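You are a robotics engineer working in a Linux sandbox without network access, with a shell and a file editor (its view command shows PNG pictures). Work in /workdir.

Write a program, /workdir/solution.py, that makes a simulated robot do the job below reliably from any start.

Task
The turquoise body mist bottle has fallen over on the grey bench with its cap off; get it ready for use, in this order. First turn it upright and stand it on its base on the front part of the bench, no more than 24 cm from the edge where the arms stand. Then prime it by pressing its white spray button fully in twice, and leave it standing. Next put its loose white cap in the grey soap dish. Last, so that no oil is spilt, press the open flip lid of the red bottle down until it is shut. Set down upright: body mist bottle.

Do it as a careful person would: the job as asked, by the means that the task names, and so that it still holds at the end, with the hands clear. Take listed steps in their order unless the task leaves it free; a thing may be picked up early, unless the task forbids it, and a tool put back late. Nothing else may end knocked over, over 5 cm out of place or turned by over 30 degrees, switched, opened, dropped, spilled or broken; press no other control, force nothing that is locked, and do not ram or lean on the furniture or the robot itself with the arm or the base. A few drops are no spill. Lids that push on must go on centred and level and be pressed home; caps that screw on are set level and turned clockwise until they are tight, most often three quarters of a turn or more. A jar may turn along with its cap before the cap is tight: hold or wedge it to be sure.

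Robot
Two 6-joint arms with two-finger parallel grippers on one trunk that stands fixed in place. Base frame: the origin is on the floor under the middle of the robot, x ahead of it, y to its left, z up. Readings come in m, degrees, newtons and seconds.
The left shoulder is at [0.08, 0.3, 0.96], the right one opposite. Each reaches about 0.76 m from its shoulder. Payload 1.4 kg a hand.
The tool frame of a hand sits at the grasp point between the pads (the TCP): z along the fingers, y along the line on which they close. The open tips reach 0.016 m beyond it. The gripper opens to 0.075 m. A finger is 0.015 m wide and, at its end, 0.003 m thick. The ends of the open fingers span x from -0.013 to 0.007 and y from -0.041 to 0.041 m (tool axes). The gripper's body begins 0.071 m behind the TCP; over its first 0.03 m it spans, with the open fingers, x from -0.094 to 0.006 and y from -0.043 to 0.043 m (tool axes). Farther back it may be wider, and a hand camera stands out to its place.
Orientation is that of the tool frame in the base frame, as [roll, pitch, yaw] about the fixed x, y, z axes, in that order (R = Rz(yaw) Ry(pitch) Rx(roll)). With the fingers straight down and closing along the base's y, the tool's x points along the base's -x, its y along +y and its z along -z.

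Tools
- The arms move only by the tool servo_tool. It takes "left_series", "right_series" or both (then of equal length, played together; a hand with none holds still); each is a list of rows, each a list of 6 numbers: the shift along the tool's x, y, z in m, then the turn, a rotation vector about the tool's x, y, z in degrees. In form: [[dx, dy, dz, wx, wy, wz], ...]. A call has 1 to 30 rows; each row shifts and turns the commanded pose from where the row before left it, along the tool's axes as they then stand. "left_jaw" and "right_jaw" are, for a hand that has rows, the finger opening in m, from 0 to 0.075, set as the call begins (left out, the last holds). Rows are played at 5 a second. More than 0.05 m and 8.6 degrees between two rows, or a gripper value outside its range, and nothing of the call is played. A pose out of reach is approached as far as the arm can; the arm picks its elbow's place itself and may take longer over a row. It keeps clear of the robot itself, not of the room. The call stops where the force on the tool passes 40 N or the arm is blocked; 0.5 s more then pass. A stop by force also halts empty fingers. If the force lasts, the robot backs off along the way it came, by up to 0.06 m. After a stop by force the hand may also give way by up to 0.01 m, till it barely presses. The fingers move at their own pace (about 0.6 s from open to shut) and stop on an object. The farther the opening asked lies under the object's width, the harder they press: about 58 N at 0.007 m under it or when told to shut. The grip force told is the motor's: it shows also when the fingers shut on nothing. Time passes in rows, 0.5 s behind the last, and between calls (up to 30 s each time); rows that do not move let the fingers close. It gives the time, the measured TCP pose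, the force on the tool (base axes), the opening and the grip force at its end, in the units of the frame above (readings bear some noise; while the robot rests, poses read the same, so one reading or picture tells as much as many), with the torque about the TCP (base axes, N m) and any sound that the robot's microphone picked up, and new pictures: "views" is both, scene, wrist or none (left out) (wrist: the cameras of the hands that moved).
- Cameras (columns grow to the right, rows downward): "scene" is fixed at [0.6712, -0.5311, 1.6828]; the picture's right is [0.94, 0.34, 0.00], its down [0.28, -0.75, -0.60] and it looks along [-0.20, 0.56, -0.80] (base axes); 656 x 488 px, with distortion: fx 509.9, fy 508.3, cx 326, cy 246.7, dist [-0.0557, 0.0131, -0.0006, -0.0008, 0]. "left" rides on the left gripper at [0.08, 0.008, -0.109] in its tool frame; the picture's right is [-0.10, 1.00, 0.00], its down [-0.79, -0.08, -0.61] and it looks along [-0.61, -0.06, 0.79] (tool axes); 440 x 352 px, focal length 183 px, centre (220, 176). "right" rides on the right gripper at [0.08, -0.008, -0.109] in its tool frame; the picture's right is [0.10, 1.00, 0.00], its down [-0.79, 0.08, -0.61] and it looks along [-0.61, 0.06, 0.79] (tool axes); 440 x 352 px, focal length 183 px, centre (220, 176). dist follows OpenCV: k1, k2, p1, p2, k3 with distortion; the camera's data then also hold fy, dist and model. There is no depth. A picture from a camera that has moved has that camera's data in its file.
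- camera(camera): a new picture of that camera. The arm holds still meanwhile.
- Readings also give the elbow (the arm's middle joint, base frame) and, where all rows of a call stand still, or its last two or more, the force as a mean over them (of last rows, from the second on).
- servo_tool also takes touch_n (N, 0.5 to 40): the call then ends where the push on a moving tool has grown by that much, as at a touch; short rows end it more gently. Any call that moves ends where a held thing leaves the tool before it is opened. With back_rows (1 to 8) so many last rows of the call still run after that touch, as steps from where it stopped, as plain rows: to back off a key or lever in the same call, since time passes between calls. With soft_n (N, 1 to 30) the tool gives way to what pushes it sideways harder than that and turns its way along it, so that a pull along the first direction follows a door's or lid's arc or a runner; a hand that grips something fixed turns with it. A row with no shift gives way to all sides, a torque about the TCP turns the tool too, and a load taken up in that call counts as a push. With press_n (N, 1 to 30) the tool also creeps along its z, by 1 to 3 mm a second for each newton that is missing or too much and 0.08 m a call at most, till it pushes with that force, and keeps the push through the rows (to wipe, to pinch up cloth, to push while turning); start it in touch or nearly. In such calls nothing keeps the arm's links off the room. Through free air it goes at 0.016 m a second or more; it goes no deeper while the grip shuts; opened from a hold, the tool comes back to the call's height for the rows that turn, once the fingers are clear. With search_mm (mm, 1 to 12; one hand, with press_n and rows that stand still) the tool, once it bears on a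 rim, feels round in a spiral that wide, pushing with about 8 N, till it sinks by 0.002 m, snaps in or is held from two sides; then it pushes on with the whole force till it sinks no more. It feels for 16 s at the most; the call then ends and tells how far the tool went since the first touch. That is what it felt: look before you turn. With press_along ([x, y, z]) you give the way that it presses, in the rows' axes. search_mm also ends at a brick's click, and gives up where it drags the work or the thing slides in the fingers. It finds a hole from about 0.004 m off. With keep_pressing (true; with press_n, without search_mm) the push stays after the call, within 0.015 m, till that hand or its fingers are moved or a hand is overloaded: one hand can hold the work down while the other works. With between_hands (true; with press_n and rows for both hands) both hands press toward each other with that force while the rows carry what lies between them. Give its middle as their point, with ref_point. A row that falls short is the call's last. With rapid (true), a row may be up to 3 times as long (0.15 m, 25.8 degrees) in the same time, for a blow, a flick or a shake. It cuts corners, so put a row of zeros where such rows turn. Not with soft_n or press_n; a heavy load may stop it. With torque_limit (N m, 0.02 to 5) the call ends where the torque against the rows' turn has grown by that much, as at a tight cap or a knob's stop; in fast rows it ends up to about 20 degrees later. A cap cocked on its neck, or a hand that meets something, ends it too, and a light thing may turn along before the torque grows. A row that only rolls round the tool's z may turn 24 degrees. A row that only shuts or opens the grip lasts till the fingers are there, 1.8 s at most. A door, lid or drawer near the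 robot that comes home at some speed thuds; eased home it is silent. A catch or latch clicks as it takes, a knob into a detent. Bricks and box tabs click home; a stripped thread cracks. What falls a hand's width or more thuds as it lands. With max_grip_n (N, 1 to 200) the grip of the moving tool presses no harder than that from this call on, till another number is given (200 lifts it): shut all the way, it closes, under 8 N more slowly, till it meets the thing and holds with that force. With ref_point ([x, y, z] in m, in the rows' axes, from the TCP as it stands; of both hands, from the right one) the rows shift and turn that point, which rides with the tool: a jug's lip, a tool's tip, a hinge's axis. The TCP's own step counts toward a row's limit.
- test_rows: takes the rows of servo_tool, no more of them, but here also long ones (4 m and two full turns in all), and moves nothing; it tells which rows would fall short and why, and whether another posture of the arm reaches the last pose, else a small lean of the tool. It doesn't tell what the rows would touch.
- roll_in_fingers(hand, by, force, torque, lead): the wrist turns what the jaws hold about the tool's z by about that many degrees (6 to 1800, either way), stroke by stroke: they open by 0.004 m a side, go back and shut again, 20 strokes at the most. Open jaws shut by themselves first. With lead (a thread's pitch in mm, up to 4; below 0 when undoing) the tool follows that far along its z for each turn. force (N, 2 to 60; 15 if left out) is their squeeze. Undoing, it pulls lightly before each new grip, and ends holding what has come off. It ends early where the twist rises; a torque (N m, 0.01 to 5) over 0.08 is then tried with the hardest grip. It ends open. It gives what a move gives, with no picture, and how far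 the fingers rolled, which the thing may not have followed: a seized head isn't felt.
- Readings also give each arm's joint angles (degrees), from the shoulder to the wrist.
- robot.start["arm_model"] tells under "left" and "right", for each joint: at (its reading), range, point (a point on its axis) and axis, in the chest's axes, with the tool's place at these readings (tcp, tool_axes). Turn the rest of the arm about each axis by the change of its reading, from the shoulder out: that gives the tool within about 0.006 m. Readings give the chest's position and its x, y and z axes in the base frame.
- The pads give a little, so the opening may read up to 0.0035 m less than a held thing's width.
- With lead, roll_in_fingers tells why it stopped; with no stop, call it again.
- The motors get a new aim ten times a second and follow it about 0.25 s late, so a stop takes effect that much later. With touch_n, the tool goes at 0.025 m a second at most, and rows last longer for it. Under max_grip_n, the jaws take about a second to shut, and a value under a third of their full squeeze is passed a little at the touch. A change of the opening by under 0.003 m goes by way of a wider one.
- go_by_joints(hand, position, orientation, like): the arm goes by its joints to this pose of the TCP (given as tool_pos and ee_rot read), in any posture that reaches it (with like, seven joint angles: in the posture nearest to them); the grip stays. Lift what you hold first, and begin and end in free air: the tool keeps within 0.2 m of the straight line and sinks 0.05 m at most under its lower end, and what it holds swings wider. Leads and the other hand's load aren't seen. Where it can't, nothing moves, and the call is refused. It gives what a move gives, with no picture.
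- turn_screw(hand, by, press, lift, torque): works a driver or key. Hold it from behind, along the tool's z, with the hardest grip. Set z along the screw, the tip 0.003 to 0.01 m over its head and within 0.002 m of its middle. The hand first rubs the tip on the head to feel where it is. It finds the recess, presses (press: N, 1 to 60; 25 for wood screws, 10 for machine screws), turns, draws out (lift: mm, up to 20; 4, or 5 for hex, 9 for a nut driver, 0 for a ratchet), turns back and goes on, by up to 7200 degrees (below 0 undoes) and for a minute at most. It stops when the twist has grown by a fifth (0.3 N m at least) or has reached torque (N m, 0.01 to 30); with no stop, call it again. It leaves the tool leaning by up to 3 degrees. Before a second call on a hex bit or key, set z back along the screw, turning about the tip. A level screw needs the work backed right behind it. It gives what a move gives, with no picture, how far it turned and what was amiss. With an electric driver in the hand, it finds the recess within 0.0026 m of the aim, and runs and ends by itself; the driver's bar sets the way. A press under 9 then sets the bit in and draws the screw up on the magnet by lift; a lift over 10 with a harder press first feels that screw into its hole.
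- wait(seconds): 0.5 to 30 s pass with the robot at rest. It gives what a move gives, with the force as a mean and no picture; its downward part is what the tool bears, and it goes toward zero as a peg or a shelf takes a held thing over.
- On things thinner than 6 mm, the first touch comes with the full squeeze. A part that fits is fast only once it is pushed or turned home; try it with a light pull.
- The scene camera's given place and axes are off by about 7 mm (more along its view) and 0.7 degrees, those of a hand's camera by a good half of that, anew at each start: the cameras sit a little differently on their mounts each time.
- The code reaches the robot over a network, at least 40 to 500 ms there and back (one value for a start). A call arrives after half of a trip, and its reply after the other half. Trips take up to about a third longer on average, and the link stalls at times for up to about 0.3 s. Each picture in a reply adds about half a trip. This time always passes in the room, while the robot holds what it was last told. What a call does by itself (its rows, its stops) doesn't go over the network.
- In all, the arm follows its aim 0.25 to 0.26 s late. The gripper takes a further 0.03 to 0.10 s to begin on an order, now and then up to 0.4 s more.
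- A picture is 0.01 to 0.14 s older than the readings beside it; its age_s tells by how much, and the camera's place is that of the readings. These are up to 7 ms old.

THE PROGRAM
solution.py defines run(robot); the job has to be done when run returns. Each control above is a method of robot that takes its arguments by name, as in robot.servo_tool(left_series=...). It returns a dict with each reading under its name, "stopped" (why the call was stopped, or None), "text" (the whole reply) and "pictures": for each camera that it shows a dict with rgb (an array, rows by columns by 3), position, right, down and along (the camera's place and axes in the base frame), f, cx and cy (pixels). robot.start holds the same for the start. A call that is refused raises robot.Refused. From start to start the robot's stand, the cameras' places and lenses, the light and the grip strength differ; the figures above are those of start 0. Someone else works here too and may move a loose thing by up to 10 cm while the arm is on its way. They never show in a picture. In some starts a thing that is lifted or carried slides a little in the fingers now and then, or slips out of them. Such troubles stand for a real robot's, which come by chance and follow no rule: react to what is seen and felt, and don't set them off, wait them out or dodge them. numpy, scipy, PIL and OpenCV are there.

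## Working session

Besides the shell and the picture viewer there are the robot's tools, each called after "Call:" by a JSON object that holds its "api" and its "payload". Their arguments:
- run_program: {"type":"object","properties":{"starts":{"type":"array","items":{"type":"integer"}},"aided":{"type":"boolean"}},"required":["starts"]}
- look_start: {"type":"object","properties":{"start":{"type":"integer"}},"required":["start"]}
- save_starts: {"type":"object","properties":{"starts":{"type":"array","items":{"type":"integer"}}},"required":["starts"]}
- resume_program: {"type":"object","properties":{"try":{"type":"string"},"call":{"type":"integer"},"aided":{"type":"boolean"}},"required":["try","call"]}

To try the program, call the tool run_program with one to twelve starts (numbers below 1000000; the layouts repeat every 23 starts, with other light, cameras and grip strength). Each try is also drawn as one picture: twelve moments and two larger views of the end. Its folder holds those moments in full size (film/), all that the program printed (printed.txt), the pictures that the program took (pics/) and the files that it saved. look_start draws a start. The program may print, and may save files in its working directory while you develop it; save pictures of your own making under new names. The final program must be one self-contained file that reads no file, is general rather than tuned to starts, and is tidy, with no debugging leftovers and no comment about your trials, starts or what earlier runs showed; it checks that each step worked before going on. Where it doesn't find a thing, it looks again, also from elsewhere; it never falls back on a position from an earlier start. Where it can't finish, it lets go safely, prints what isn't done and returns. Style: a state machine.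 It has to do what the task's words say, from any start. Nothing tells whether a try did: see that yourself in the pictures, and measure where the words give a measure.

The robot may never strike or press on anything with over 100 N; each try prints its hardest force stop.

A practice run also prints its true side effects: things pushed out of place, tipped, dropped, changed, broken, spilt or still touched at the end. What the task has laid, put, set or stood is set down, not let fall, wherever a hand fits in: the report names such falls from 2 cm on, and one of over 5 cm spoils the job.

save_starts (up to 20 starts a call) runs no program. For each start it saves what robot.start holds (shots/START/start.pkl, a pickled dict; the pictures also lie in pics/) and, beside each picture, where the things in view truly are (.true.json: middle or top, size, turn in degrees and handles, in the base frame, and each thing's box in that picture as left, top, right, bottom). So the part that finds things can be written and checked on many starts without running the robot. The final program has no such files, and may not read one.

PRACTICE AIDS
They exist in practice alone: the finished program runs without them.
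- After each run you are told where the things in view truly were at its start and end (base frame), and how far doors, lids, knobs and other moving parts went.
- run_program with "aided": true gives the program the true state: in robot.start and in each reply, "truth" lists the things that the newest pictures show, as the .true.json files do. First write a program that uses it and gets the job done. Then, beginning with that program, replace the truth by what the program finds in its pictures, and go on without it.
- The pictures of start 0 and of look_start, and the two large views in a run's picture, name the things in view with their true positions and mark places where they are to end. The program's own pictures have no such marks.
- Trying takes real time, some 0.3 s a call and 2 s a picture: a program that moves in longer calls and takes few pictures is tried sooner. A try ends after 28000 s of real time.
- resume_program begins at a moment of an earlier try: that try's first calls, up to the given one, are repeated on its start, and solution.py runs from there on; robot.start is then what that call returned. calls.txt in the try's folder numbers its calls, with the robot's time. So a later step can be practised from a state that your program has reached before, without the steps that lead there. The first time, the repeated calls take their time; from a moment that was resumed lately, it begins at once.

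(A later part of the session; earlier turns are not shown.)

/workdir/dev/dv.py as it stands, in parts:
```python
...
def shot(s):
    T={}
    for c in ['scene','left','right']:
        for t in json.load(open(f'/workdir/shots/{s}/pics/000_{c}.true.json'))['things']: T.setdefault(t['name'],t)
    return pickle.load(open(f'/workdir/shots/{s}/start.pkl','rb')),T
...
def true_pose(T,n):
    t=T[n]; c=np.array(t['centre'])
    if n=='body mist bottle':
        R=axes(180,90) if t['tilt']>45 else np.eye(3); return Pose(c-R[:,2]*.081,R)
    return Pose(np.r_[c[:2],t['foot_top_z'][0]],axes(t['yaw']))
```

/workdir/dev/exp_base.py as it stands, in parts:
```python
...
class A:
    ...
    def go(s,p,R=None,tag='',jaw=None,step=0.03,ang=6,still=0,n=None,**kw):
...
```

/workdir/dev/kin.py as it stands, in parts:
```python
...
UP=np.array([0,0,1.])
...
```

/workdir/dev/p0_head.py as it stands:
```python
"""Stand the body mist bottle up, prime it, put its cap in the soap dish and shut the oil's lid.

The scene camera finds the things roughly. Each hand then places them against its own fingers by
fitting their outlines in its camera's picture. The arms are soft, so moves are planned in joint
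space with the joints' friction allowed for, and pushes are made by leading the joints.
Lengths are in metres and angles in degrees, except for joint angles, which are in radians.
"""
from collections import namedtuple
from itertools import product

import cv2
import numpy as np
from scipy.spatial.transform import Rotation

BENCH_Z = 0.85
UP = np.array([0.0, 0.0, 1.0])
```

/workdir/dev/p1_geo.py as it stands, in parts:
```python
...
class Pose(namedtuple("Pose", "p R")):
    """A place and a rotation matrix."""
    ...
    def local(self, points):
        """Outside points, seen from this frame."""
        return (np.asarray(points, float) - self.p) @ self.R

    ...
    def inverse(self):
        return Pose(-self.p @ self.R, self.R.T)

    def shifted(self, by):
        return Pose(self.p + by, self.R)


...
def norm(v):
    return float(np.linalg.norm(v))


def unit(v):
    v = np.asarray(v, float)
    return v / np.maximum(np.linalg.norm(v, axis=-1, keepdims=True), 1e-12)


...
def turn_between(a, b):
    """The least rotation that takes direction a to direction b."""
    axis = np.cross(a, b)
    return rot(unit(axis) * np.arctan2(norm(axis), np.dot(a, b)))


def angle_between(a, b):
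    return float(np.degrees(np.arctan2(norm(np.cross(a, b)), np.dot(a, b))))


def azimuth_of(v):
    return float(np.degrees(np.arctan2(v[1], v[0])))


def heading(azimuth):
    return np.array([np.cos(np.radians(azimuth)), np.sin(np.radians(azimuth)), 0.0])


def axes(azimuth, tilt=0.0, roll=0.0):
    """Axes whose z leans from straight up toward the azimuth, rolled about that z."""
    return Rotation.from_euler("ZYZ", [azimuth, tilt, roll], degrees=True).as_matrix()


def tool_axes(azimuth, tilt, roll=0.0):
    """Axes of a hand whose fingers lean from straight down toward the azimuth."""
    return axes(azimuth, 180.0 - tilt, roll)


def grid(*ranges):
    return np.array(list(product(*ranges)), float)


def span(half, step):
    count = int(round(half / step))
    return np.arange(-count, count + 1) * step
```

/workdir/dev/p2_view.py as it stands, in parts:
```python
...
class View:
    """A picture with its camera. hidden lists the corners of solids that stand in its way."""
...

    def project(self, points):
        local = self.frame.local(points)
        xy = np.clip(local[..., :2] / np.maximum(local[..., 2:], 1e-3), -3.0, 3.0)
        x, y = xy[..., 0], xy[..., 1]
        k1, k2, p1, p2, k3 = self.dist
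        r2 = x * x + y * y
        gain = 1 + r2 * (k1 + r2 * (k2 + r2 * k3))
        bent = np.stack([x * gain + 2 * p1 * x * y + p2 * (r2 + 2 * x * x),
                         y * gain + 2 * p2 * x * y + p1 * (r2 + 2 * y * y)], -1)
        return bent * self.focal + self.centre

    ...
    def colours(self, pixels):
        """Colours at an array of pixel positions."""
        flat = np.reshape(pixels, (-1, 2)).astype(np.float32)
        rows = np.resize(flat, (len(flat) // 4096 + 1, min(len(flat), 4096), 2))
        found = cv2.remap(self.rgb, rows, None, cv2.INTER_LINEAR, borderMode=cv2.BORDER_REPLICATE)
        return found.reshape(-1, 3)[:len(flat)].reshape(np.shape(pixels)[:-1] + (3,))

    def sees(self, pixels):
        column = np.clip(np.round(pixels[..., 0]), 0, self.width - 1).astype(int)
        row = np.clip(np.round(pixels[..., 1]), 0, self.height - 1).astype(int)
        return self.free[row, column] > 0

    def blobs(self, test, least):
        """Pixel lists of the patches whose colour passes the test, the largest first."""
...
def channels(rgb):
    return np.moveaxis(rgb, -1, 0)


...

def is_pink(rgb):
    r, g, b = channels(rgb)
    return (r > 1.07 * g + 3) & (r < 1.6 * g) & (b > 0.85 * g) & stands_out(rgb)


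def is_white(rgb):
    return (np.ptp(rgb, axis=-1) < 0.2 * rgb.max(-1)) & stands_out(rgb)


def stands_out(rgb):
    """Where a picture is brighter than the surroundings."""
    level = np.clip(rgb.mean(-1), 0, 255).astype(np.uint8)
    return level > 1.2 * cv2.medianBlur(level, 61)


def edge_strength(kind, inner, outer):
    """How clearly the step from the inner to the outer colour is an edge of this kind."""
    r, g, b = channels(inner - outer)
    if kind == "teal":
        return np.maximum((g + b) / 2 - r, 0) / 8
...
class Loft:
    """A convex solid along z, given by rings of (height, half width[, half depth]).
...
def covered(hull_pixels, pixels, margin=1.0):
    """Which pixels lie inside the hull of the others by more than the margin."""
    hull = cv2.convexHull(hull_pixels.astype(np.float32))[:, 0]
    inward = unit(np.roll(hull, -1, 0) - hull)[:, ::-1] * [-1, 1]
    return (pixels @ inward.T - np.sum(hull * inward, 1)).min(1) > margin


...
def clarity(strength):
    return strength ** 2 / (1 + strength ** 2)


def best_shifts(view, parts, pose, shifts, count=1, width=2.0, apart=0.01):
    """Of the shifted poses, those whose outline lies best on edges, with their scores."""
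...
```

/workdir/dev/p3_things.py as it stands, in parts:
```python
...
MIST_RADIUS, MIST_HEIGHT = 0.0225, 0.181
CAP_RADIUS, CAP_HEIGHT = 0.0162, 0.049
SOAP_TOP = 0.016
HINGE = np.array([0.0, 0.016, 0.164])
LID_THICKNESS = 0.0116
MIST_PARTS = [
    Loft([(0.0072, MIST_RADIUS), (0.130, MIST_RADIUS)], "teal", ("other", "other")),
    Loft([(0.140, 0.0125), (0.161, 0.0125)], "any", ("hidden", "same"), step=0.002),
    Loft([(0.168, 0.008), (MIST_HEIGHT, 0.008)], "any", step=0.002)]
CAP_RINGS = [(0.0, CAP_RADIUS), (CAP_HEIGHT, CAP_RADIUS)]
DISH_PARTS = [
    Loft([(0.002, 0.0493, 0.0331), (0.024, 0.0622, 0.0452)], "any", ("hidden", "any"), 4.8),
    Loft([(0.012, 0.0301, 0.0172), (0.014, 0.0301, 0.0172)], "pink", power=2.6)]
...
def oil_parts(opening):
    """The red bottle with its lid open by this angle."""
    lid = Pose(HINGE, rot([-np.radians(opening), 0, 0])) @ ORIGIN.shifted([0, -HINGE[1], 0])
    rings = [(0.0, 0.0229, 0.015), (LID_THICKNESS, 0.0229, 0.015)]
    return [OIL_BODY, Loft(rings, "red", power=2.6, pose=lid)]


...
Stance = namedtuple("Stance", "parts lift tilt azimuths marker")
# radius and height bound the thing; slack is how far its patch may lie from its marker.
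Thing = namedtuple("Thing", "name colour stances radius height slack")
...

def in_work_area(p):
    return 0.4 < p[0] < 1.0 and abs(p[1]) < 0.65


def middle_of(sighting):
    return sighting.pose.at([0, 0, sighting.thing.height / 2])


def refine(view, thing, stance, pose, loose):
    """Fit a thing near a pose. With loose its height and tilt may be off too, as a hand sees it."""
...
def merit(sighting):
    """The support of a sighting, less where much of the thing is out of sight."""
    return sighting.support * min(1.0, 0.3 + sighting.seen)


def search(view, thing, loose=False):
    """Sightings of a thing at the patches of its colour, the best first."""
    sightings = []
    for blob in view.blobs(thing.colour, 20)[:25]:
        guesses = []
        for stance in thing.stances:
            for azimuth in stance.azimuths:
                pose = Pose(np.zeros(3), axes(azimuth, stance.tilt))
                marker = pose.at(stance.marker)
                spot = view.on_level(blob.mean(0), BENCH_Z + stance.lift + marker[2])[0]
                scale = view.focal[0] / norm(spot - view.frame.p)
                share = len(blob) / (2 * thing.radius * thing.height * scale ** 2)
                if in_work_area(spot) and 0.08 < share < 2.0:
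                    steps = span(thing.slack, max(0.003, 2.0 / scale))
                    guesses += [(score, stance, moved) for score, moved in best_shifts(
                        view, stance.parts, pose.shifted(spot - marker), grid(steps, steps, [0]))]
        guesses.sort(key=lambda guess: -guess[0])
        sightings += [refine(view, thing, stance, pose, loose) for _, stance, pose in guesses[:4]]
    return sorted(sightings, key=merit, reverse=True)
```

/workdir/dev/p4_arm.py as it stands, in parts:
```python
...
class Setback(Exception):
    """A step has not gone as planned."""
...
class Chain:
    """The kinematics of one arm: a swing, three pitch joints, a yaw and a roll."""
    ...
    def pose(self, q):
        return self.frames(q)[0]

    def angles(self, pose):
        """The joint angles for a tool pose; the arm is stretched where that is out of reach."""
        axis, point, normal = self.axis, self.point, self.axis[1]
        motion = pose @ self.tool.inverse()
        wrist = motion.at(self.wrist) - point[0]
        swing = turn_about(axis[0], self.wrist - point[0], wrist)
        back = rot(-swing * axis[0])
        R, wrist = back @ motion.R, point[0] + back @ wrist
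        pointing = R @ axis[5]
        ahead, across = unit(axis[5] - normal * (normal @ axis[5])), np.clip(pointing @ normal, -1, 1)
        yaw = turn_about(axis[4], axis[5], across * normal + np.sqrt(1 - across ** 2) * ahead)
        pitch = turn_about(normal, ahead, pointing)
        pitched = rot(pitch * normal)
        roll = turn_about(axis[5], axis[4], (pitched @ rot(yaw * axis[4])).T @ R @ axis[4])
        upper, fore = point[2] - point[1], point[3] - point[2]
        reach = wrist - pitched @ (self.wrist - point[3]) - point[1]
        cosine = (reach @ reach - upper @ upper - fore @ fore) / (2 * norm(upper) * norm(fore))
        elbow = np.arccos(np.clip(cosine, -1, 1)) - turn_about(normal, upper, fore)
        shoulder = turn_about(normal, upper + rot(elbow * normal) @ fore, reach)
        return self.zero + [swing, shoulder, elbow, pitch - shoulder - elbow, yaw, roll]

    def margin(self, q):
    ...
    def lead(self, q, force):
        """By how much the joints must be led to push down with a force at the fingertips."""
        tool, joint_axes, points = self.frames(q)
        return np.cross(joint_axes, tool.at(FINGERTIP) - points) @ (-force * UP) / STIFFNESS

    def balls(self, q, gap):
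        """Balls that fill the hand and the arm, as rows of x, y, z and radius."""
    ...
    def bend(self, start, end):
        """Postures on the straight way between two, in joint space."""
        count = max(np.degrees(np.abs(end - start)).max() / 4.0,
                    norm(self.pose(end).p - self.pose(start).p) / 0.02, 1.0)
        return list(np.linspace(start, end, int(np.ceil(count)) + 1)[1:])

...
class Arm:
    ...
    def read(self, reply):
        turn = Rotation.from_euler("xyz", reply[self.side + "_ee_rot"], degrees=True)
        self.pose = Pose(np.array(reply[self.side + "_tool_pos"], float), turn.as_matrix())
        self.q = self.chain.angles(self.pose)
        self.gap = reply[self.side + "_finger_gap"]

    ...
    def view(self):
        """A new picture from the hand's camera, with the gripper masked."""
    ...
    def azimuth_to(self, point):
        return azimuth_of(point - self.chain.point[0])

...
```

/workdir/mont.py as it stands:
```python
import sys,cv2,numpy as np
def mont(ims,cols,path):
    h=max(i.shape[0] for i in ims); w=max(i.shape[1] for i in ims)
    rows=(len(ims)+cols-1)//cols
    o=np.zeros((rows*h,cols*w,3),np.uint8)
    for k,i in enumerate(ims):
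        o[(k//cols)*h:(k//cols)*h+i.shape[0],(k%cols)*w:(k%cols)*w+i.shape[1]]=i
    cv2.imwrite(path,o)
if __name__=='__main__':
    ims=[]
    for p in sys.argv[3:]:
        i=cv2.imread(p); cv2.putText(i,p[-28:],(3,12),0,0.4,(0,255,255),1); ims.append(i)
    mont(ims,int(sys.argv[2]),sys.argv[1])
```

```bash
cd /workdir/dev; python3 - <<'E'
s=open('p4_arm.py').read()
s=s.replace('''        return self.zero + [swing, shoulder, elbow, pitch - shoulder - elbow, yaw, roll]
''','''        q = self.zero + [swing, shoulder, elbow, pitch - shoulder - elbow, yaw, roll]
        return (q + np.pi) % (2 * np.pi) - np.pi
''')
open('p4_arm.py','w').write(s)
s=open('p2_view.py').read()
s=s.replace('''    def project(self, points):''','''    def without(self, balls):
        """The same picture with these balls masked."""
        other = copy(self)
        other.free = self.free.copy()
        depths = self.frame.local(balls[:, :3])[:, 2]
        for pixel, depth, radius in zip(self.project(balls[:, :3]), depths, balls[:, 3]):
            if depth > radius:
                cv2.circle(other.free, tuple(map(int, pixel)), int(self.focal[0] * radius / depth), 0, -1)
        return other

    def project(self, points):''')
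s=s.replace('''def is_white(rgb):
    return (np.ptp(rgb, axis=-1) < 0.2 * rgb.max(-1)) & stands_out(rgb)
''','''def is_clutter(rgb):
    """Strong yellows and greens, which none of the job's things has."""
    r, g, b = channels(rgb)
    return (g > 1.6 * b + 15) & (g > 0.55 * r)


def is_white(rgb):
    near_clutter = cv2.dilate(is_clutter(rgb).astype(np.uint8), np.ones((17, 17), np.uint8)) > 0
    return (np.ptp(rgb, axis=-1) < 0.15 * rgb.max(-1)) & stands_out(rgb) & ~near_clutter
''')
open('p2_view.py','w').write(s)
s=open('p0_head.py').read()
s=s.replace("from itertools","from copy import copy\nfrom itertools")
open('p0_head.py','w').write(s)
s=open('p3_things.py').read()
old=s[s.index("# radius and height bound"):s.index("def in_work_area")]
s=s.replace(old,'''# radius and height bound the thing and balls fill it; slack is how far its patch of colour may
# lie from its marker; a sighting with less merit than sure is not believed.
Thing = namedtuple("Thing", "name colour stances radius height balls slack sure")
Sighting = namedtuple("Sighting", "thing stance pose support seen")

MIST = Thing(
    "body mist bottle", is_teal,
    [Stance(MIST_PARTS, 0.0, 0, [0], (0, 0, 0.07)),
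     Stance(MIST_PARTS, MIST_RADIUS, 90, range(0, 360, 12), (0, 0, 0.07))],
    MIST_RADIUS, MIST_HEIGHT,
    np.r_[grid([0], [0], np.linspace(0.02, 0.12, 6), [0.024]),
          [(0, 0, 0.15, 0.014), (0, 0, 0.172, 0.01)]], 0.04, 0.58)
CAP = Thing(
    "cap", is_white,
    [Stance([Loft(CAP_RINGS, "any", ("same", "light"), step=0.003)], 0.0, 0, [0], (0, 0, 0.045)),
     Stance([Loft(CAP_RINGS, "light", step=0.003)], CAP_RADIUS, 90, range(0, 180, 20), (0, 0, 0.025))],
    CAP_RADIUS, CAP_HEIGHT, grid([0], [0], (0.015, 0.034), [0.018]), 0.018, 0.55)
DISH = Thing(
    "soap dish", is_pink, [Stance(DISH_PARTS, 0.0, 0, range(0, 180, 12), (0, 0, 0.014))],
    0.07, 0.024, grid(span(0.051, 0.017), span(0.034, 0.017), [0.012], [0.013]), 0.025, 0.5)
OIL = Thing(
    "red bottle", is_red,
    [Stance(oil_parts(opening), 0.0, 0, range(0, 360 if opening else 180, 20), (0, 0, 0.095))
     for opening in (0, 60)],
    0.032, 0.2, grid((-0.012, 0.012), [0], np.linspace(0.02, 0.18, 8), [0.021]), 0.04, 0.5)


def placed(balls, pose):
    return np.c_[pose.at(balls[:, :3]), balls[:, 3]]


''')
s+='''

def find_edge(view):
    """The x of the bench's front edge: the last long straight edge before its bare top."""
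    xs, ys = np.arange(0.34, 0.7, 0.002), span(0.55, 0.01)
    scores = np.zeros(len(xs))
    for slant in span(0.06, 0.005):
        points = grid(xs, ys, [BENCH_Z]).reshape(len(xs), len(ys), 3)
        points[..., 0] += slant * points[..., 1]
        inner, outer = (view.project(points + [x, 0, 0]) for x in (0.004, -0.004))
        clear = clarity(edge_strength("any", view.colours(inner), view.colours(outer)))
        seen = view.sees(inner)
        scores = np.maximum(scores, (clear * seen).sum(1) / np.maximum(seen.sum(1), len(ys) / 3))
    peaks = np.nonzero((scores >= np.roll(scores, 1)) & (scores >= np.roll(scores, -1))
                       & (scores > 0.8 * scores.max()) & (scores > 0.45))[0]
    return float(xs[peaks[-1]]) if len(peaks) else None
'''
open('p3_things.py','w').write(s)
E
cat > g3.py <<'E'
from dv import *
from multiprocessing import Pool
cv2.setNumThreads(1)
def one(s):
    st,T=shot(s); v=View(st['pictures']['scene'])
    B=[]
    for side in('left','right'):
        c=Chain(st,side); B.append(c.balls(c.zero,.075))
    m=search(v,MIST)[0]; o=search(v,OIL)[0]
    B+=[placed(MIST.balls,m.pose),placed(OIL.balls,o.pose)]
    S=search(v.without(np.concatenate(B)),CAP); tp=true_pose(T,'spray cap')
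    good=[x for x in S if norm(x.pose.p-tp.p)<.04 and x.stance.tilt==0]; bad=[x for x in S if norm(middle_of(x)-tp.p)>.06]; ly=[x for x in S if norm(middle_of(x)-tp.p)<.06 and x.stance.tilt]
    e=find_edge(v); te=T['bench front']['top'][0]-.122
    return '%2d cap %.2f seen %.2f lying %.2f bad %s | edge err %s  mist dx %.0f'%(s,merit(good[0]) if good else 0,good[0].seen if good else 0,merit(ly[0]) if ly else 0,('%.2f %d %s'%(merit(bad[0]),bad[0].stance.tilt,(middle_of(bad[0])-tp.p).round(2))) if bad else '',e and round((e-te)*1000),1000*(m.pose.p-true_pose(T,'body mist bottle').p)[0])
if __name__=='__main__':
    with Pool(2) as p:
        for o in p.imap(one,range(int(sys.argv[1]),int(sys.argv[2]))): print(o)
E
OMP_NUM_THREADS=1 python3 g3.py 0 40
```

```text
 0 cap 0.79 seen 1.00 lying 0.39 bad 0.52 90 [ 0.31 -0.04  0.02] | edge err -2  mist dx 4
 1 cap 0.68 seen 1.00 lying 0.51 bad 0.51 90 [ 0.09 -0.09  0.02] | edge err -20  mist dx -18
 2 cap 0.74 seen 1.00 lying 0.38 bad 0.47 90 [ 0.31 -0.05  0.02] | edge err 2  mist dx 6
 3 cap 0.77 seen 1.00 lying 0.36 bad 0.57 90 [-0.11  0.34  0.02] | edge err -10  mist dx -10
 4 cap 0.67 seen 1.00 lying 0.47 bad 0.48 0 [ 0.13 -0.1   0.02] | edge err 8  mist dx 9
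 5 cap 0.76 seen 0.77 lying 0.43 bad 0.58 90 [ 0.29 -0.04  0.02] | edge err 10  mist dx 12
 6 cap 0.00 seen 0.00 lying 0.00 bad 0.49 0 [ 0.13 -0.06  0.02] | edge err -8  mist dx -0
 7 cap 0.70 seen 1.00 lying 0.44 bad 0.50 90 [ 0.3  -0.01  0.02] | edge err -6  mist dx -1
 8 cap 0.70 seen 1.00 lying 0.46 bad 0.55 90 [-0.13 -0.23  0.02] | edge err -6  mist dx -3
 9 cap 0.76 seen 1.00 lying 0.36 bad 0.56 90 [-0.09  0.37  0.02] | edge err -14  mist dx -7
10 cap 0.65 seen 1.00 lying 0.52 bad 0.52 90 [-0.09  0.37  0.02] | edge err -4  mist dx 2
11 cap 0.70 seen 1.00 lying 0.43 bad 0.53 90 [ 0.1  -0.08  0.02] | edge err -10  mist dx -5
12 cap 0.74 seen 1.00 lying 0.41 bad 0.61 90 [-0.06  0.35  0.02] | edge err 2  mist dx 6
13 cap 0.68 seen 1.00 lying 0.56 bad 0.62 90 [-0.18  0.05  0.02] | edge err 2  mist dx 8
14 cap 0.71 seen 1.00 lying 0.42 bad 0.53 90 [-0.12 -0.24  0.02] | edge err -12  mist dx -9
15 cap 0.71 seen 1.00 lying 0.39 bad 0.47 0 [ 0.31 -0.04  0.02] | edge err -2  mist dx 4
16 cap 0.71 seen 1.00 lying 0.33 bad 0.61 90 [-0.19 -0.13  0.02] | edge err 10  mist dx 11
17 cap 0.74 seen 1.00 lying 0.44 bad 0.55 90 [ 0.09 -0.09  0.02] | edge err -14  mist dx -8
18 cap 0.76 seen 0.98 lying 0.53 bad 0.57 90 [-0.14  0.42  0.02] | edge err -2  mist dx 0
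19 cap 0.88 seen 0.73 lying 0.77 bad 0.57 90 [-0.21  0.32  0.02] | edge err -14  mist dx -11
20 cap 0.68 seen 1.00 lying 0.39 bad 0.51 90 [ 0.29 -0.02  0.02] | edge err -2  mist dx 1
21 cap 0.69 seen 1.00 lying 0.41 bad 0.59 90 [ 0.11 -0.11  0.02] | edge err 10  mist dx 14
22 cap 0.74 seen 1.00 lying 0.36 bad 0.54 0 [ 0.3  -0.03  0.02] | edge err -12  mist dx -3
23 cap 0.77 seen 0.94 lying 0.56 bad 0.63 90 [ 0.1  -0.09  0.02] | edge err -8  mist dx -3
24 cap 0.69 seen 1.00 lying 0.53 bad 0.65 90 [-0.08  0.34  0.02] | edge err -6  mist dx -1
25 cap 0.74 seen 1.00 lying 0.38 bad 0.67 90 [ 0.29 -0.02  0.02] | edge err -10  mist dx -9
26 cap 0.76 seen 1.00 lying 0.46 bad 0.57 0 [ 0.3  -0.04  0.02] | edge err -10  mist dx -3
27 cap 0.65 seen 1.00 lying 0.37 bad 0.55 90 [-0.21  0.46  0.02] | edge err 8  mist dx 15
28 cap 0.74 seen 1.00 lying 0.41 bad 0.58 90 [ 0.11 -0.08  0.02] | edge err 8  mist dx 10
29 cap 0.67 seen 1.00 lying 0.41 bad 0.51 90 [ 0.29 -0.03  0.02] | edge err -16  mist dx -12
30 cap 0.79 seen 0.88 lying 0.73 bad 0.53 90 [-0.1   0.35  0.02] | edge err -18  mist dx -14
31 cap 0.69 seen 1.00 lying 0.40 bad 0.55 90 [-0.19 -0.11  0.02] | edge err -2  mist dx 4
32 cap 0.59 seen 0.49 lying 0.54 bad 0.60 90 [ 0.1  -0.09  0.02] | edge err -4  mist dx -2
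33 cap 0.73 seen 1.00 lying 0.72 bad 0.55 90 [-0.1   0.34  0.02] | edge err -6  mist dx -3
34 cap 0.75 seen 1.00 lying 0.50 bad 0.62 90 [ 0.09 -0.11  0.02] | edge err 22  mist dx -5
35 cap 0.70 seen 1.00 lying 0.39 bad 0.58 90 [ 0.29 -0.04  0.02] | edge err -12  mist dx -8
36 cap 0.74 seen 1.00 lying 0.47 bad 0.53 0 [ 0.32 -0.04  0.02] | edge err 0  mist dx 7
37 cap 0.71 seen 1.00 lying 0.40 bad 0.60 90 [ 0.28 -0.03  0.02] | edge err -20  mist dx -12
38 cap 0.72 seen 1.00 lying 0.39 bad 0.56 90 [-0.14 -0.05  0.02] | edge err -4  mist dx -0
39 cap 0.74 seen 1.00 lying 0.53 bad 0.58 90 [-0.12  0.36  0.02] | edge err -10  mist dx -4
```

```bash
cd /workdir/dev; cat > g4.py <<'E'
from dv import *
A=[]
for s in range(40):
    st,T=shot(s); v=View(st['pictures']['scene'])
    d=search(v,DISH)[0]; off=d.pose.p-true_pose(T,'soap dish').p
    cap=v.colours(v.project(true_pose(T,'spray cap').p+off+[0,0,.049]+grid(span(.006,.003),span(.006,.003),[0]))); soap=v.colours(v.project(d.pose.at(grid(span(.015,.003),span(.006,.003),[.014]))))
    c=np.median(cap,0); p=np.median(soap,0); A.append([c[0]/c[1],c[2]/c[1],c[1],p[0]/p[1],p[2]/p[1],p[1]])
A=np.array(A); print(np.percentile(A,[0,5,50,95,100],axis=0))
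E
python3 g4.py
```

```text
[[  0.9871   1.0855 169.6121   1.1295   1.0463 154.2244]
 [  0.9965   1.0907 175.2553   1.1372   1.0539 158.3037]
 [  1.003    1.12   197.9115   1.1516   1.0817 179.9222]
 [  1.0138   1.1305 225.5237   1.1676   1.0947 199.3442]
 [  1.0175   1.1326 230.5453   1.1711   1.0963 201.0005]]
```

```bash
cd /workdir/dev; python3 - <<'E'
s=open('p2_view.py').read()
old=s[s.index("def is_pink"):s.index("def stands_out")]
s=s.replace(old,'''def is_pink(rgb):
    r, g, b = channels(rgb)
    return (r > 1.07 * g) & (r < 1.5 * g) & (b > 0.9 * g) & stands_out(rgb)


def is_clutter(rgb):
    """Strong yellows and greens, which none of the job's things has."""
    r, g, b = channels(rgb)
    return ((g > 1.7 * b + 15) & (g > 0.55 * r)) | (g > 1.3 * np.maximum(r, b) + 8)


def is_white(rgb):
    r, g, b = channels(rgb)
    near_clutter = cv2.dilate(is_clutter(rgb).astype(np.uint8), np.ones((15, 15), np.uint8)) > 0
    return ((np.abs(r - g) < 0.08 * g) & (b > 0.97 * g) & (b < 1.3 * g) & stands_out(rgb)
            & ~near_clutter)


''')
open('p2_view.py','w').write(s)
s=open('p3_things.py').read()
s=s.replace('''        sightings += [refine(view, thing, stance, pose, loose) for _, stance, pose in guesses[:4]]
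''','''        for _, stance, pose in guesses[:4]:
            sighting = refine(view, thing, stance, pose, loose)
            corners = np.concatenate([part.corners for part in stance.parts])
            explained = covered(view.project(sighting.pose.at(corners)), blob, -2.0).mean()
            sightings.append(sighting._replace(support=sighting.support * (0.5 + 0.5 * explained)))
''').replace('''    sightings = []
    for blob in view.blobs(thing.colour, 20)[:25]:''','''    sightings = []
    for blob in view.blobs(thing.colour, 20)[:30]:''')
open('p3_things.py','w').write(s)
E
sed -i 's/if norm(middle_of(x)-tp.p)>.06\]/if norm(middle_of(x)-tp.p)>.06 and middle_of(x)[0]>T["bench front"]["top"][0]-.14]/' g3.py
OMP_NUM_THREADS=1 python3 g3.py 0 40 | cut -d'|' -f1
```

```text
 0 cap 0.79 seen 1.00 lying 0.39 bad 0.48 90 [-0.08  0.35  0.02] 
 1 cap 0.68 seen 1.00 lying 0.51 bad 0.42 90 [-0.08 -0.3   0.02] 
 2 cap 0.74 seen 1.00 lying 0.38 bad 0.43 90 [-0.07  0.63  0.02] 
 3 cap 0.77 seen 1.00 lying 0.36 bad 0.57 90 [-0.11  0.34  0.02] 
 4 cap 0.67 seen 1.00 lying 0.47 bad 0.40 90 [-0.07  0.27  0.02] 
 5 cap 0.76 seen 0.77 lying 0.43 bad 0.32 90 [-0.01  0.39  0.02] 
 6 cap 0.00 seen 0.00 lying 0.00 bad 0.41 90 [-0.07  0.02  0.02] 
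 7 cap 0.70 seen 1.00 lying 0.44 bad 0.46 90 [-0.08  0.39  0.02] 
 8 cap 0.70 seen 1.00 lying 0.46 bad 0.43 90 [-0.1   0.38  0.02] 
 9 cap 0.76 seen 1.00 lying 0.36 bad 0.54 90 [-0.09  0.37  0.02] 
10 cap 0.65 seen 1.00 lying 0.52 bad 0.68 90 [0.04 0.38 0.02] 
11 cap 0.70 seen 1.00 lying 0.43 bad 0.45 90 [-0.1   0.37  0.02] 
12 cap 0.74 seen 1.00 lying 0.41 bad 0.47 90 [-0.06  0.37  0.02] 
13 cap 0.68 seen 1.00 lying 0.56 bad 0.43 90 [-0.07  0.24  0.02] 
14 cap 0.71 seen 1.00 lying 0.42 bad 0.50 90 [-0.1   0.34  0.02] 
15 cap 0.71 seen 1.00 lying 0.39 bad 0.53 90 [-0.08  0.37  0.02] 
16 cap 0.71 seen 1.00 lying 0.33 bad 0.41 90 [-0.06  0.29  0.02] 
17 cap 0.74 seen 1.00 lying 0.44 bad 0.30 90 [-0.08  0.5   0.02] 
18 cap 0.76 seen 0.98 lying 0.53 bad 0.47 90 [-0.09  0.35  0.02] 
19 cap 0.88 seen 0.73 lying 0.77 bad 0.54 90 [0.03 0.32 0.02] 
20 cap 0.68 seen 1.00 lying 0.39 bad 0.43 90 [-0.07  0.27  0.02] 
21 cap 0.69 seen 1.00 lying 0.41 bad 0.42 90 [-0.06  0.25  0.02] 
22 cap 0.74 seen 1.00 lying 0.36 bad 0.40 90 [-0.08  0.3   0.02] 
23 cap 0.77 seen 0.94 lying 0.56 bad 0.41 90 [-0.08  0.4   0.02] 
24 cap 0.69 seen 1.00 lying 0.53 bad 0.65 90 [-0.08  0.34  0.02] 
25 cap 0.74 seen 1.00 lying 0.38 bad 0.67 90 [ 0.29 -0.02  0.02] 
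26 cap 0.76 seen 1.00 lying 0.46 bad 0.48 90 [-0.1   0.35  0.02] 
27 cap 0.65 seen 1.00 lying 0.37 bad 0.45 90 [-0.08  0.35  0.02] 
28 cap 0.74 seen 1.00 lying 0.41 bad 0.47 90 [-0.09  0.37  0.02] 
29 cap 0.67 seen 1.00 lying 0.41 bad 0.62 90 [-0.09  0.34  0.02] 
30 cap 0.79 seen 0.88 lying 0.73 bad 0.53 90 [-0.1   0.35  0.02] 
31 cap 0.69 seen 1.00 lying 0.40 bad 0.36 90 [-0.06  0.24  0.02] 
32 cap 0.59 seen 0.49 lying 0.54 bad 0.46 90 [-0.1   0.34  0.02] 
33 cap 0.73 seen 1.00 lying 0.72 bad 0.54 90 [-0.1   0.34  0.02] 
34 cap 0.75 seen 1.00 lying 0.50 bad 0.41 90 [-0.09  0.25  0.02] 
35 cap 0.70 seen 1.00 lying 0.39 bad 0.48 90 [-0.07  0.34  0.02] 
36 cap 0.74 seen 1.00 lying 0.47 bad 0.48 90 [-0.07  0.35  0.02] 
37 cap 0.71 seen 1.00 lying 0.40 bad 0.45 90 [ 0.07 -0.11  0.02] 
38 cap 0.72 seen 1.00 lying 0.39 bad 0.45 90 [-0.07  0.38  0.02] 
39 cap 0.74 seen 1.00 lying 0.53 bad 0.60 0 [0.04 0.36 0.02] 
```

```bash
cd /workdir/dev; cat >> p3_things.py <<'E'


def is_upright(sighting):
    return sighting.stance.tilt == 0


def levelled(sighting):
    """The sighting's pose with the tilt that its stance gives it."""
    R, tilt = sighting.pose.R, sighting.stance.tilt
    want = axes(azimuth_of(R[:, 2]), tilt)[:, 2]
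    middle = np.array([0, 0, sighting.thing.height / 2])
    R = turn_between(R[:, 2], want) @ R
    return Pose(middle_of(sighting) - R @ middle, R)


def track(view, sighting, reach):
    """A new sighting from a hand's camera, within reach of an earlier one."""
    thing, stance = sighting.thing, sighting.stance
    pose, middle = levelled(sighting), middle_of(sighting)
    sight = turn_between(UP, unit(middle - view.frame.p))
    steps = span(reach, 2.2 * norm(middle - view.frame.p) / view.focal[0])
    shifts = grid(steps, steps, span(0.75 * reach, 0.006)) @ sight.T
    guesses = []
    for turn in [0] if len(stance.azimuths) == 1 else [0, -5, 5]:
        turned = Pose(middle + axes(turn) @ (pose.p - middle), axes(turn) @ pose.R)
        guesses += best_shifts(view, stance.parts, turned, shifts, count=3)
    guesses.sort(key=lambda guess: -guess[0])
    sightings = [refine(view, thing, stance, guess, True) for _, guess in guesses[:5]]
    return max(sightings + [refine(view, thing, stance, pose, True)], key=merit)
E
cat > p5_plan.py <<'E'


# ---------------------------------------------------------------- planning

STANDOFF = 0.09         # from where a hand first looks at what it is to take
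HOVER = 0.035           # the height of a carried thing over the place where it is to go
PRESS_FORCE = 16.0      # N on the spray button


class Room:
    """What is known to stand on the bench."""

    def __init__(self):
        self.edge = None
        self.things = {}
        self.clutter = np.zeros((0, 4))

    def note_clutter(self, view):
        points = grid(np.arange(self.edge + 0.03, 1.0, 0.025), span(0.6, 0.025), [BENCH_Z + 0.03])
        pixels = view.project(points)
        found = points[is_clutter(view.colours(pixels)) & view.sees(pixels)]
        self.clutter = np.c_[found - 0.01 * UP, np.full(len(found), 0.03)]

    def shift(self, by):
        """Bring what the scene camera saw into line with what a hand sees."""
        self.edge += by[0]
        self.clutter = self.clutter + [by[0], by[1], 0, 0]
        self.things = {name: seen._replace(pose=seen.pose.shifted([by[0], by[1], 0]))
                       for name, seen in self.things.items()}

    def obstacles(self, *but):
        left_out = [thing.name for thing in but]
        return np.concatenate([self.clutter] + [placed(seen.thing.balls, seen.pose)
                              for name, seen in self.things.items() if name not in left_out])

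    def over_bench(self, balls):
        before, above = self.edge - balls[:, 0], balls[:, 2] - BENCH_Z
        apart = np.where(before < 0, above, np.hypot(before, np.maximum(above, 0)))
        return float(min(np.min(apart - balls[:, 3]), np.min(0.66 - np.abs(balls[:, 1]) - balls[:, 3])))


def gap_between(balls, others):
    if not len(others):
        return 1.0
    apart = np.linalg.norm(balls[:, None, :3] - others[None, :, :3], axis=-1)
    return float(np.min(apart - balls[:, 3:] - others[:, 3]))


def backed(pose, by):
    return pose.shifted(-by * pose.R[:, 2])


def route(arm, goal, room, obstacles, gap):
    """A way for an empty hand to a posture: the first that keeps clear, else the clearest."""
    chain = arm.chain

    def clearance(q):
        balls = chain.balls(q, gap)
        return min(room.over_bench(balls), gap_between(balls, obstacles))

    def detours(q):
        pose = chain.pose(q)
        inward = -heading(arm.azimuth_to(pose.p))
        shifts = [0.05 * UP, 0.12 * UP, 0.08 * inward + 0.04 * UP, 0.15 * inward + 0.04 * UP,
                  0.12 * inward + 0.15 * UP, 0.25 * inward + 0.15 * UP]
        near = [chain.angles(pose.shifted(shift)) for shift in shifts]
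        return [[]] + [[q] for q in near if chain.margin(q) > 3]

    enough = min(0.04, clearance(arm.q) - 0.002, clearance(goal) - 0.002)
    best, most = None, -1.0
    options = sorted(product(enumerate(detours(arm.q)), enumerate(detours(goal))),
                     key=lambda pair: pair[0][0] + pair[1][0])
    for (_, out), (_, back) in options:
        stops = [arm.q] + out + back + [goal]
        path = [q for a, b in zip(stops, stops[1:]) for q in chain.bend(a, b)]
        least = min(map(clearance, path))
        if least > most:
            best, most = path, least
        if least >= enough:
            break
    if most < min(0.005, enough):
        raise Setback(f"the {arm.side} arm finds no clear way")
    return best


def strain(chain, postures, gap, room, obstacles):
    """How near these postures come to the joints' limits and to other things; None if too near."""
    margin = min(map(chain.margin, postures))
    if margin < 5:
        return None
    balls = np.concatenate([chain.balls(q, gap) for q in postures])
    clear = gap_between(balls, obstacles)
    if room.over_bench(balls) < 0.002 or clear < 0.004:
        return None
    return max(0.0, 20 - margin) / 10 + max(0.0, 0.035 - clear) / 0.008


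def jaw_for(thing):
    return min(WIDE_OPEN, 2 * thing.radius + 0.032)


def grips(arm, sighting, room):
    """Ways for this arm to take a thing: (cost, the tool's pose in the thing's frame)."""
    thing, pose = sighting.thing, sighting.pose
    if is_upright(sighting):
        heights = [0.075 if thing is MIST else 0.032]
        radial = arm.azimuth_to(pose.p)
        turns = [(abs(tilt - 50) / 20 + abs(swing) / 30, tool_axes(radial + swing, tilt, roll))
                 for tilt, swing, roll in product(range(20, 81, 10), span(75, 15), (0, 180))]
    else:
        heights = [0.075, 0.095, 0.11] if thing is MIST else [0.025]
        turns = [(abs(lean - 35) / 15, tool_axes(azimuth_of(-pose.R[:, 2]), lean, roll))
                 for lean, roll in product(range(-45, 46, 5), (0, 180))]
    obstacles, own = room.obstacles(thing), placed(thing.balls, pose)
    for (rank, height), (cost, R) in product(enumerate(heights), turns):
        tool = Pose(pose.at([0, 0, height]) + 0.001 * UP, R)
        postures = [arm.chain.angles(p) for p in
                    (tool, backed(tool, 0.04), backed(tool, STANDOFF), tool.shifted(HOVER * UP))]
        effort = strain(arm.chain, postures, jaw_for(thing), room, obstacles)
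        if effort is not None and gap_between(placed(PALM_BALLS, tool), own) > 0.008:
            reach = norm((tool.p - arm.chain.point[0])[:2])
            yield cost + rank + effort + 5 * reach, pose.inverse() @ tool


def carry_path(arm, start, goal, thing, hold, room):
    """A way for a held thing between two postures, as low over the bench as keeps it clear."""
    chain, obstacles = arm.chain, room.obstacles(thing)

    def balls(q):
        load = placed(thing.balls, chain.pose(q) @ hold)
        return np.r_[chain.balls(q, 2 * thing.radius), load]

    enough = min([0.02] + [gap_between(balls(q), obstacles) - 0.002 for q in (start, goal)])
    for height in (HOVER, 0.05, 0.08, 0.14, 0.24):
        stops = [start]
        for q in [start] + chain.bend(start, goal):
            rise = height - np.min(balls(q) @ [0, 0, 1, -1] - BENCH_Z)
            stops.append(chain.angles(chain.pose(q).shifted(rise * UP)))
        stops.append(goal)
        path = [q for a, b in zip(stops, stops[1:]) for q in chain.bend(a, b)]
        if all(chain.margin(q) > 3 and gap_between(balls(q), obstacles) >= enough for q in path):
            return path
    return None


def delivery(arm, start, thing, hold, goals, room):
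    """The easiest of the goals (cost, the thing's pose) for a held thing, with the way there."""
    chain, options = arm.chain, []
    obstacles = room.obstacles(thing, DISH) if thing is CAP else room.obstacles(thing)
    for cost, goal in goals:
        tool = goal @ hold.inverse()
        down = chain.angles(tool)
        if chain.margin(down) > 5:
            postures = [chain.angles(tool.shifted(HOVER * UP)), down,
                        chain.angles(withdrawn(tool))]
            effort = strain(chain, postures, jaw_for(thing), room, obstacles)
            if effort is not None:
                options.append((cost + effort + 0.3 * norm(down - start), postures[0], goal))
    for _, over, goal in sorted(options, key=lambda option: option[0])[:6]:
        path = carry_path(arm, start, over, thing, hold, room)
        if path:
            return goal, path
    return None


def withdrawn(tool):
    """Where a hand goes after it has let a thing go."""
    return backed(tool, 0.075).shifted(0.01 * UP)


def free_spots(arm, room, thing, depths, clear):
    """Bare places on the bench before this arm, these far from the edge, with their cost."""
    obstacles, base = room.obstacles(thing), arm.chain.point[0]
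    for depth, aside in product(depths, span(0.15, 0.03)):
        spot = np.array([room.edge + depth, base[1] + aside, BENCH_Z])
        if gap_between(np.array([[*spot, 0.0]]), obstacles) > clear:
            yield 20 * norm((spot - base)[:2]), spot


def standing_goals(arm, room):
    return [(cost, Pose(spot, axes(spin)))
            for cost, spot in free_spots(arm, room, MIST, (0.065, 0.09, 0.12), 0.09)
            for spin in range(0, 360, 10)]


def lying_goals(arm, room):
    """Places to lay the bottle with its button toward the arm, from where it can be stood up."""
    goals = []
    for (cost, spot), swing in product(free_spots(arm, room, MIST, (0.11, 0.14), 0.12), span(80, 20)):
        for roll in (0, 180):
            R = axes(arm.azimuth_to(spot) + 180 + swing, 90, roll)
            goals.append((cost + abs(swing) / 20, Pose(spot + MIST_RADIUS * UP - 0.09 * R[:, 2], R)))
    return goals


def dish_goals(cap, dish):
    """Poses of the cap on the soap, standing or lying as it was found."""
    rest = dish.pose.at([0, 0, SOAP_TOP])
    turns = [axes(spin) @ levelled(cap).R for spin in range(0, 360, 10)]
    if is_upright(cap):
        return [(0.0, Pose(rest, R)) for R in turns]
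    return [(2 * abs(R[:, 2] @ dish.pose.R[:, 0]),
             Pose(rest + CAP_RADIUS * UP - R[:, 2] * CAP_HEIGHT / 2, R)) for R in turns]


def plan_pick(arms, sighting, goals_for, room):
    """The arm and the grip with which a thing is best taken to one of its goals."""
    options = [(cost, arm, grip) for arm in arms for cost, grip in grips(arm, sighting, room)]
    for _, arm, grip in sorted(options, key=lambda option: option[0])[:40]:
        lifted = arm.chain.angles((sighting.pose @ grip).shifted(HOVER * UP))
        if delivery(arm, lifted, sighting.thing, grip.inverse(), goals_for(arm), room):
            return arm, grip
    return None


def tip_at(point, R):
    return Pose(point - R @ FINGERTIP, R)


def plan_press(arms, bottle, room):
    """The arm and its hand's axes with which the spray button is pressed most stiffly."""
    button, obstacles, options = bottle.pose.at([0, 0, MIST_HEIGHT]), room.obstacles(MIST), []
    for arm, tilt in product(arms, range(35, 71, 3)):
        chain = arm.chain
        tool = tip_at(button, tool_axes(arm.azimuth_to(button), tilt))
        q = chain.angles(tool)
        led = q + chain.lead(q, PRESS_FORCE)
        postures = [q, chain.angles(backed(tool, 0.05)), chain.angles(tool.shifted(0.015 * UP))]
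        effort = strain(chain, postures, 0.0, room, obstacles)
        if effort is not None and chain.margin(led) > 2:
            options.append((norm(chain.pose(led).p - tool.p) / 0.01 + 0.3 * effort, arm, tool.R))
    if not options:
        raise Setback("no hand can reach the spray button")
    return min(options, key=lambda option: option[0])[1:]


# The fingertip's way over the lid, from its hinge: a slanting sweep folds the lid most of the way,
# so that the last push is straight down and cannot drag the light bottle over.
LID_WAIT = HINGE + [0.0, 0.022, 0.042]
LID_SWEEP = [HINGE + [0.0, 0.016, 0.030], HINGE + [0.0, -0.015, 0.024]]
LID_SHUT = HINGE + [0.0, -0.015, LID_THICKNESS]


def plan_lid(arms, bottle, room):
    """The arms that can shut the lid, each with its hand's axes in the bottle's frame, best first."""
    obstacles, own, plans = room.obstacles(OIL), placed(OIL.balls, bottle.pose), []
    for arm in arms:
        options = []
        for tilt, swing in product(range(55, 87, 5), span(30, 10)):
            R = tool_axes(arm.azimuth_to(bottle.pose.p) + swing, tilt)
            tools = [tip_at(bottle.pose.at(point), R) for point in (LID_WAIT, LID_SHUT)]
            postures = [arm.chain.angles(tool) for tool in tools + [backed(tools[0], 0.07)]]
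            effort = strain(arm.chain, postures, 0.0, room, obstacles)
            if effort is not None and gap_between(placed(PALM_BALLS, tools[1]), own) > 0.01:
                against = max(0.0, R[:, 2] @ bottle.pose.R[:, 1])
                options.append((effort + abs(tilt - 78) / 10 + abs(swing) / 20 + against, R))
        if options:
            cost, R = min(options, key=lambda option: option[0])
            plans.append((cost, arm, bottle.pose.R.T @ R))
    if not plans:
        raise Setback("no hand can reach the lid")
    return [plan[1:] for plan in sorted(plans, key=lambda plan: plan[0])]
E
cat > h1.py <<'E'
from dv import *
import time
class Fake:
    def __init__(s,st): s.start=st
for s in (0,1,2):
    st,T=shot(s); arms=[Arm(Fake(st),x) for x in('left','right')]
    v=View(st['pictures']['scene']); room=Room(); room.edge=T['bench front']['top'][0]-.122
    for th,n in((MIST,'body mist bottle'),(CAP,'spray cap'),(DISH,'soap dish'),(OIL,'hair oil bottle')):
        room.things[th.name]=Sighting(th,th.stances[1 if th in(MIST,OIL) else 0],true_pose(T,n),1,1)
    room.note_clutter(v); print('clutter',len(room.clutter))
    t=time.time(); m=room.things[MIST.name]
    arm,grip=plan_pick(arms,m,lambda a:standing_goals(a,room),room); tool=m.pose@grip
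    print(arm.side,tool.p,'lean',angle_between(tool.R[:,2],-UP),np.degrees(arm.chain.angles(tool)).round(),time.time()-t)
    lifted=arm.chain.angles(tool.shifted(HOVER*UP)); goal,path=delivery(arm,lifted,MIST,grip.inverse(),standing_goals(arm,room),room)
    print(' goal',goal.p,len(path),np.degrees(path[-1]).round(),min(map(arm.chain.margin,path)),np.array([arm.chain.pose(q).p for q in path[::10]]).round(3).tolist())
    t=time.time(); print(' route',len(route(arm,arm.chain.angles(backed(tool,STANDOFF)),room,room.obstacles(),.075)),time.time()-t)
    room.things[MIST.name]=b=Sighting(MIST,MIST.stances[0],goal,1,1)
    arm,R=plan_press(arms,b,room); q=arm.chain.angles(tip_at(goal.at([0,0,.181]),R)); l=arm.chain.lead(q,16)
    print(' press',arm.side,angle_between(R[:,2],-UP),np.degrees(q).round(),np.degrees(l).round(),norm(arm.chain.pose(q+l).p-arm.chain.pose(q).p),angle_between(arm.chain.pose(q+l).R[:,2],R[:,2]))
    t=time.time(); c=room.things[CAP.name]; arm,grip=plan_pick(arms,c,lambda a:dish_goals(c,room.things[DISH.name]),room); tool=c.pose@grip
    print(' cap',arm.side,angle_between(tool.R[:,2],-UP),azimuth_of(tool.R[:,2]),time.time()-t)
    o=room.things[OIL.name]; print(' lid',[(a.side,angle_between((o.pose.R@R)[:,2],-UP),azimuth_of((o.pose.R@R)[:,2])) for a,R in plan_lid(arms,o,room)])
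E
python3 h1.py
```

```text
clutter 114
left [0.555 0.18  0.873] lean 34.99999999999999 [15. 35. 87. 24. 99. 13.] 1.0529088973999023
 goal [0.541 0.33  0.85 ] 25 [-23.  38.  84.  49.  36. 102.] 16.130479480096206 [[0.555, 0.18, 0.91], [0.541, 0.225, 0.936], [0.54, 0.299, 0.962]]
 route 21 0.029732465744018555
 press left 34.99999999999999 [-4. 25. 63. 57. 90.  0.] [ 0.  5.  4. 10. -0.  0.] 0.08730855790283933 19.04249961160705
 cap right 50.00000000000001 -14.649863507575587 0.6808590888977051
 lid [('left', 80.00000000000001, -30.547571748907014), ('right', 80.00000000000001, 21.476790979540382)]
clutter 86
left [0.605 0.23  0.873] lean 34.99999999999999 [ 8. 44. 73. 29. 95.  7.] 0.9741969108581543
 goal [0.591  0.2401 0.85  ] 27 [-11.  49.  64.  54.  36. 105.] 12.594470392135698 [[0.605, 0.23, 0.91], [0.585, 0.212, 0.932], [0.584, 0.221, 0.959]]
 route 23 0.03147745132446289
 press left 38.00000000000001 [ 6. 38. 45. 60. 90.  0.] [ 0.  6.  4. 11. -0.  0.] 0.09983013046133496 20.81871746544464
 cap right 60.00000000000002 -11.270946454384987 0.717214822769165
 lid [('left', 80.00000000000001, -25.163072814100023), ('right', 84.99999999999999, 23.709922777423486)]
clutter 101
left [0.555 0.23  0.873] lean 34.99999999999999 [ 9. 33. 91. 21. 95.  8.] 0.980079174041748
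 goal [0.541  0.3301 0.85  ] 26 [-23.  38.  84.  49.  36. 102.] 16.097165715634578 [[0.555, 0.23, 0.91], [0.537, 0.25, 0.934], [0.538, 0.298, 0.961]]
 route 14 0.020427942276000977
 press left 35.0 [-4. 25. 63. 57. 90.  0.] [ 0.  5.  4. 10. -0. -0.] 0.08732174093037104 19.041821128345486
 cap right 50.0 -9.580710386236579 0.43508315086364746
 lid [('left', 80.0, -26.943198580023683), ('right', 80.0, 25.415571542660327)]
```

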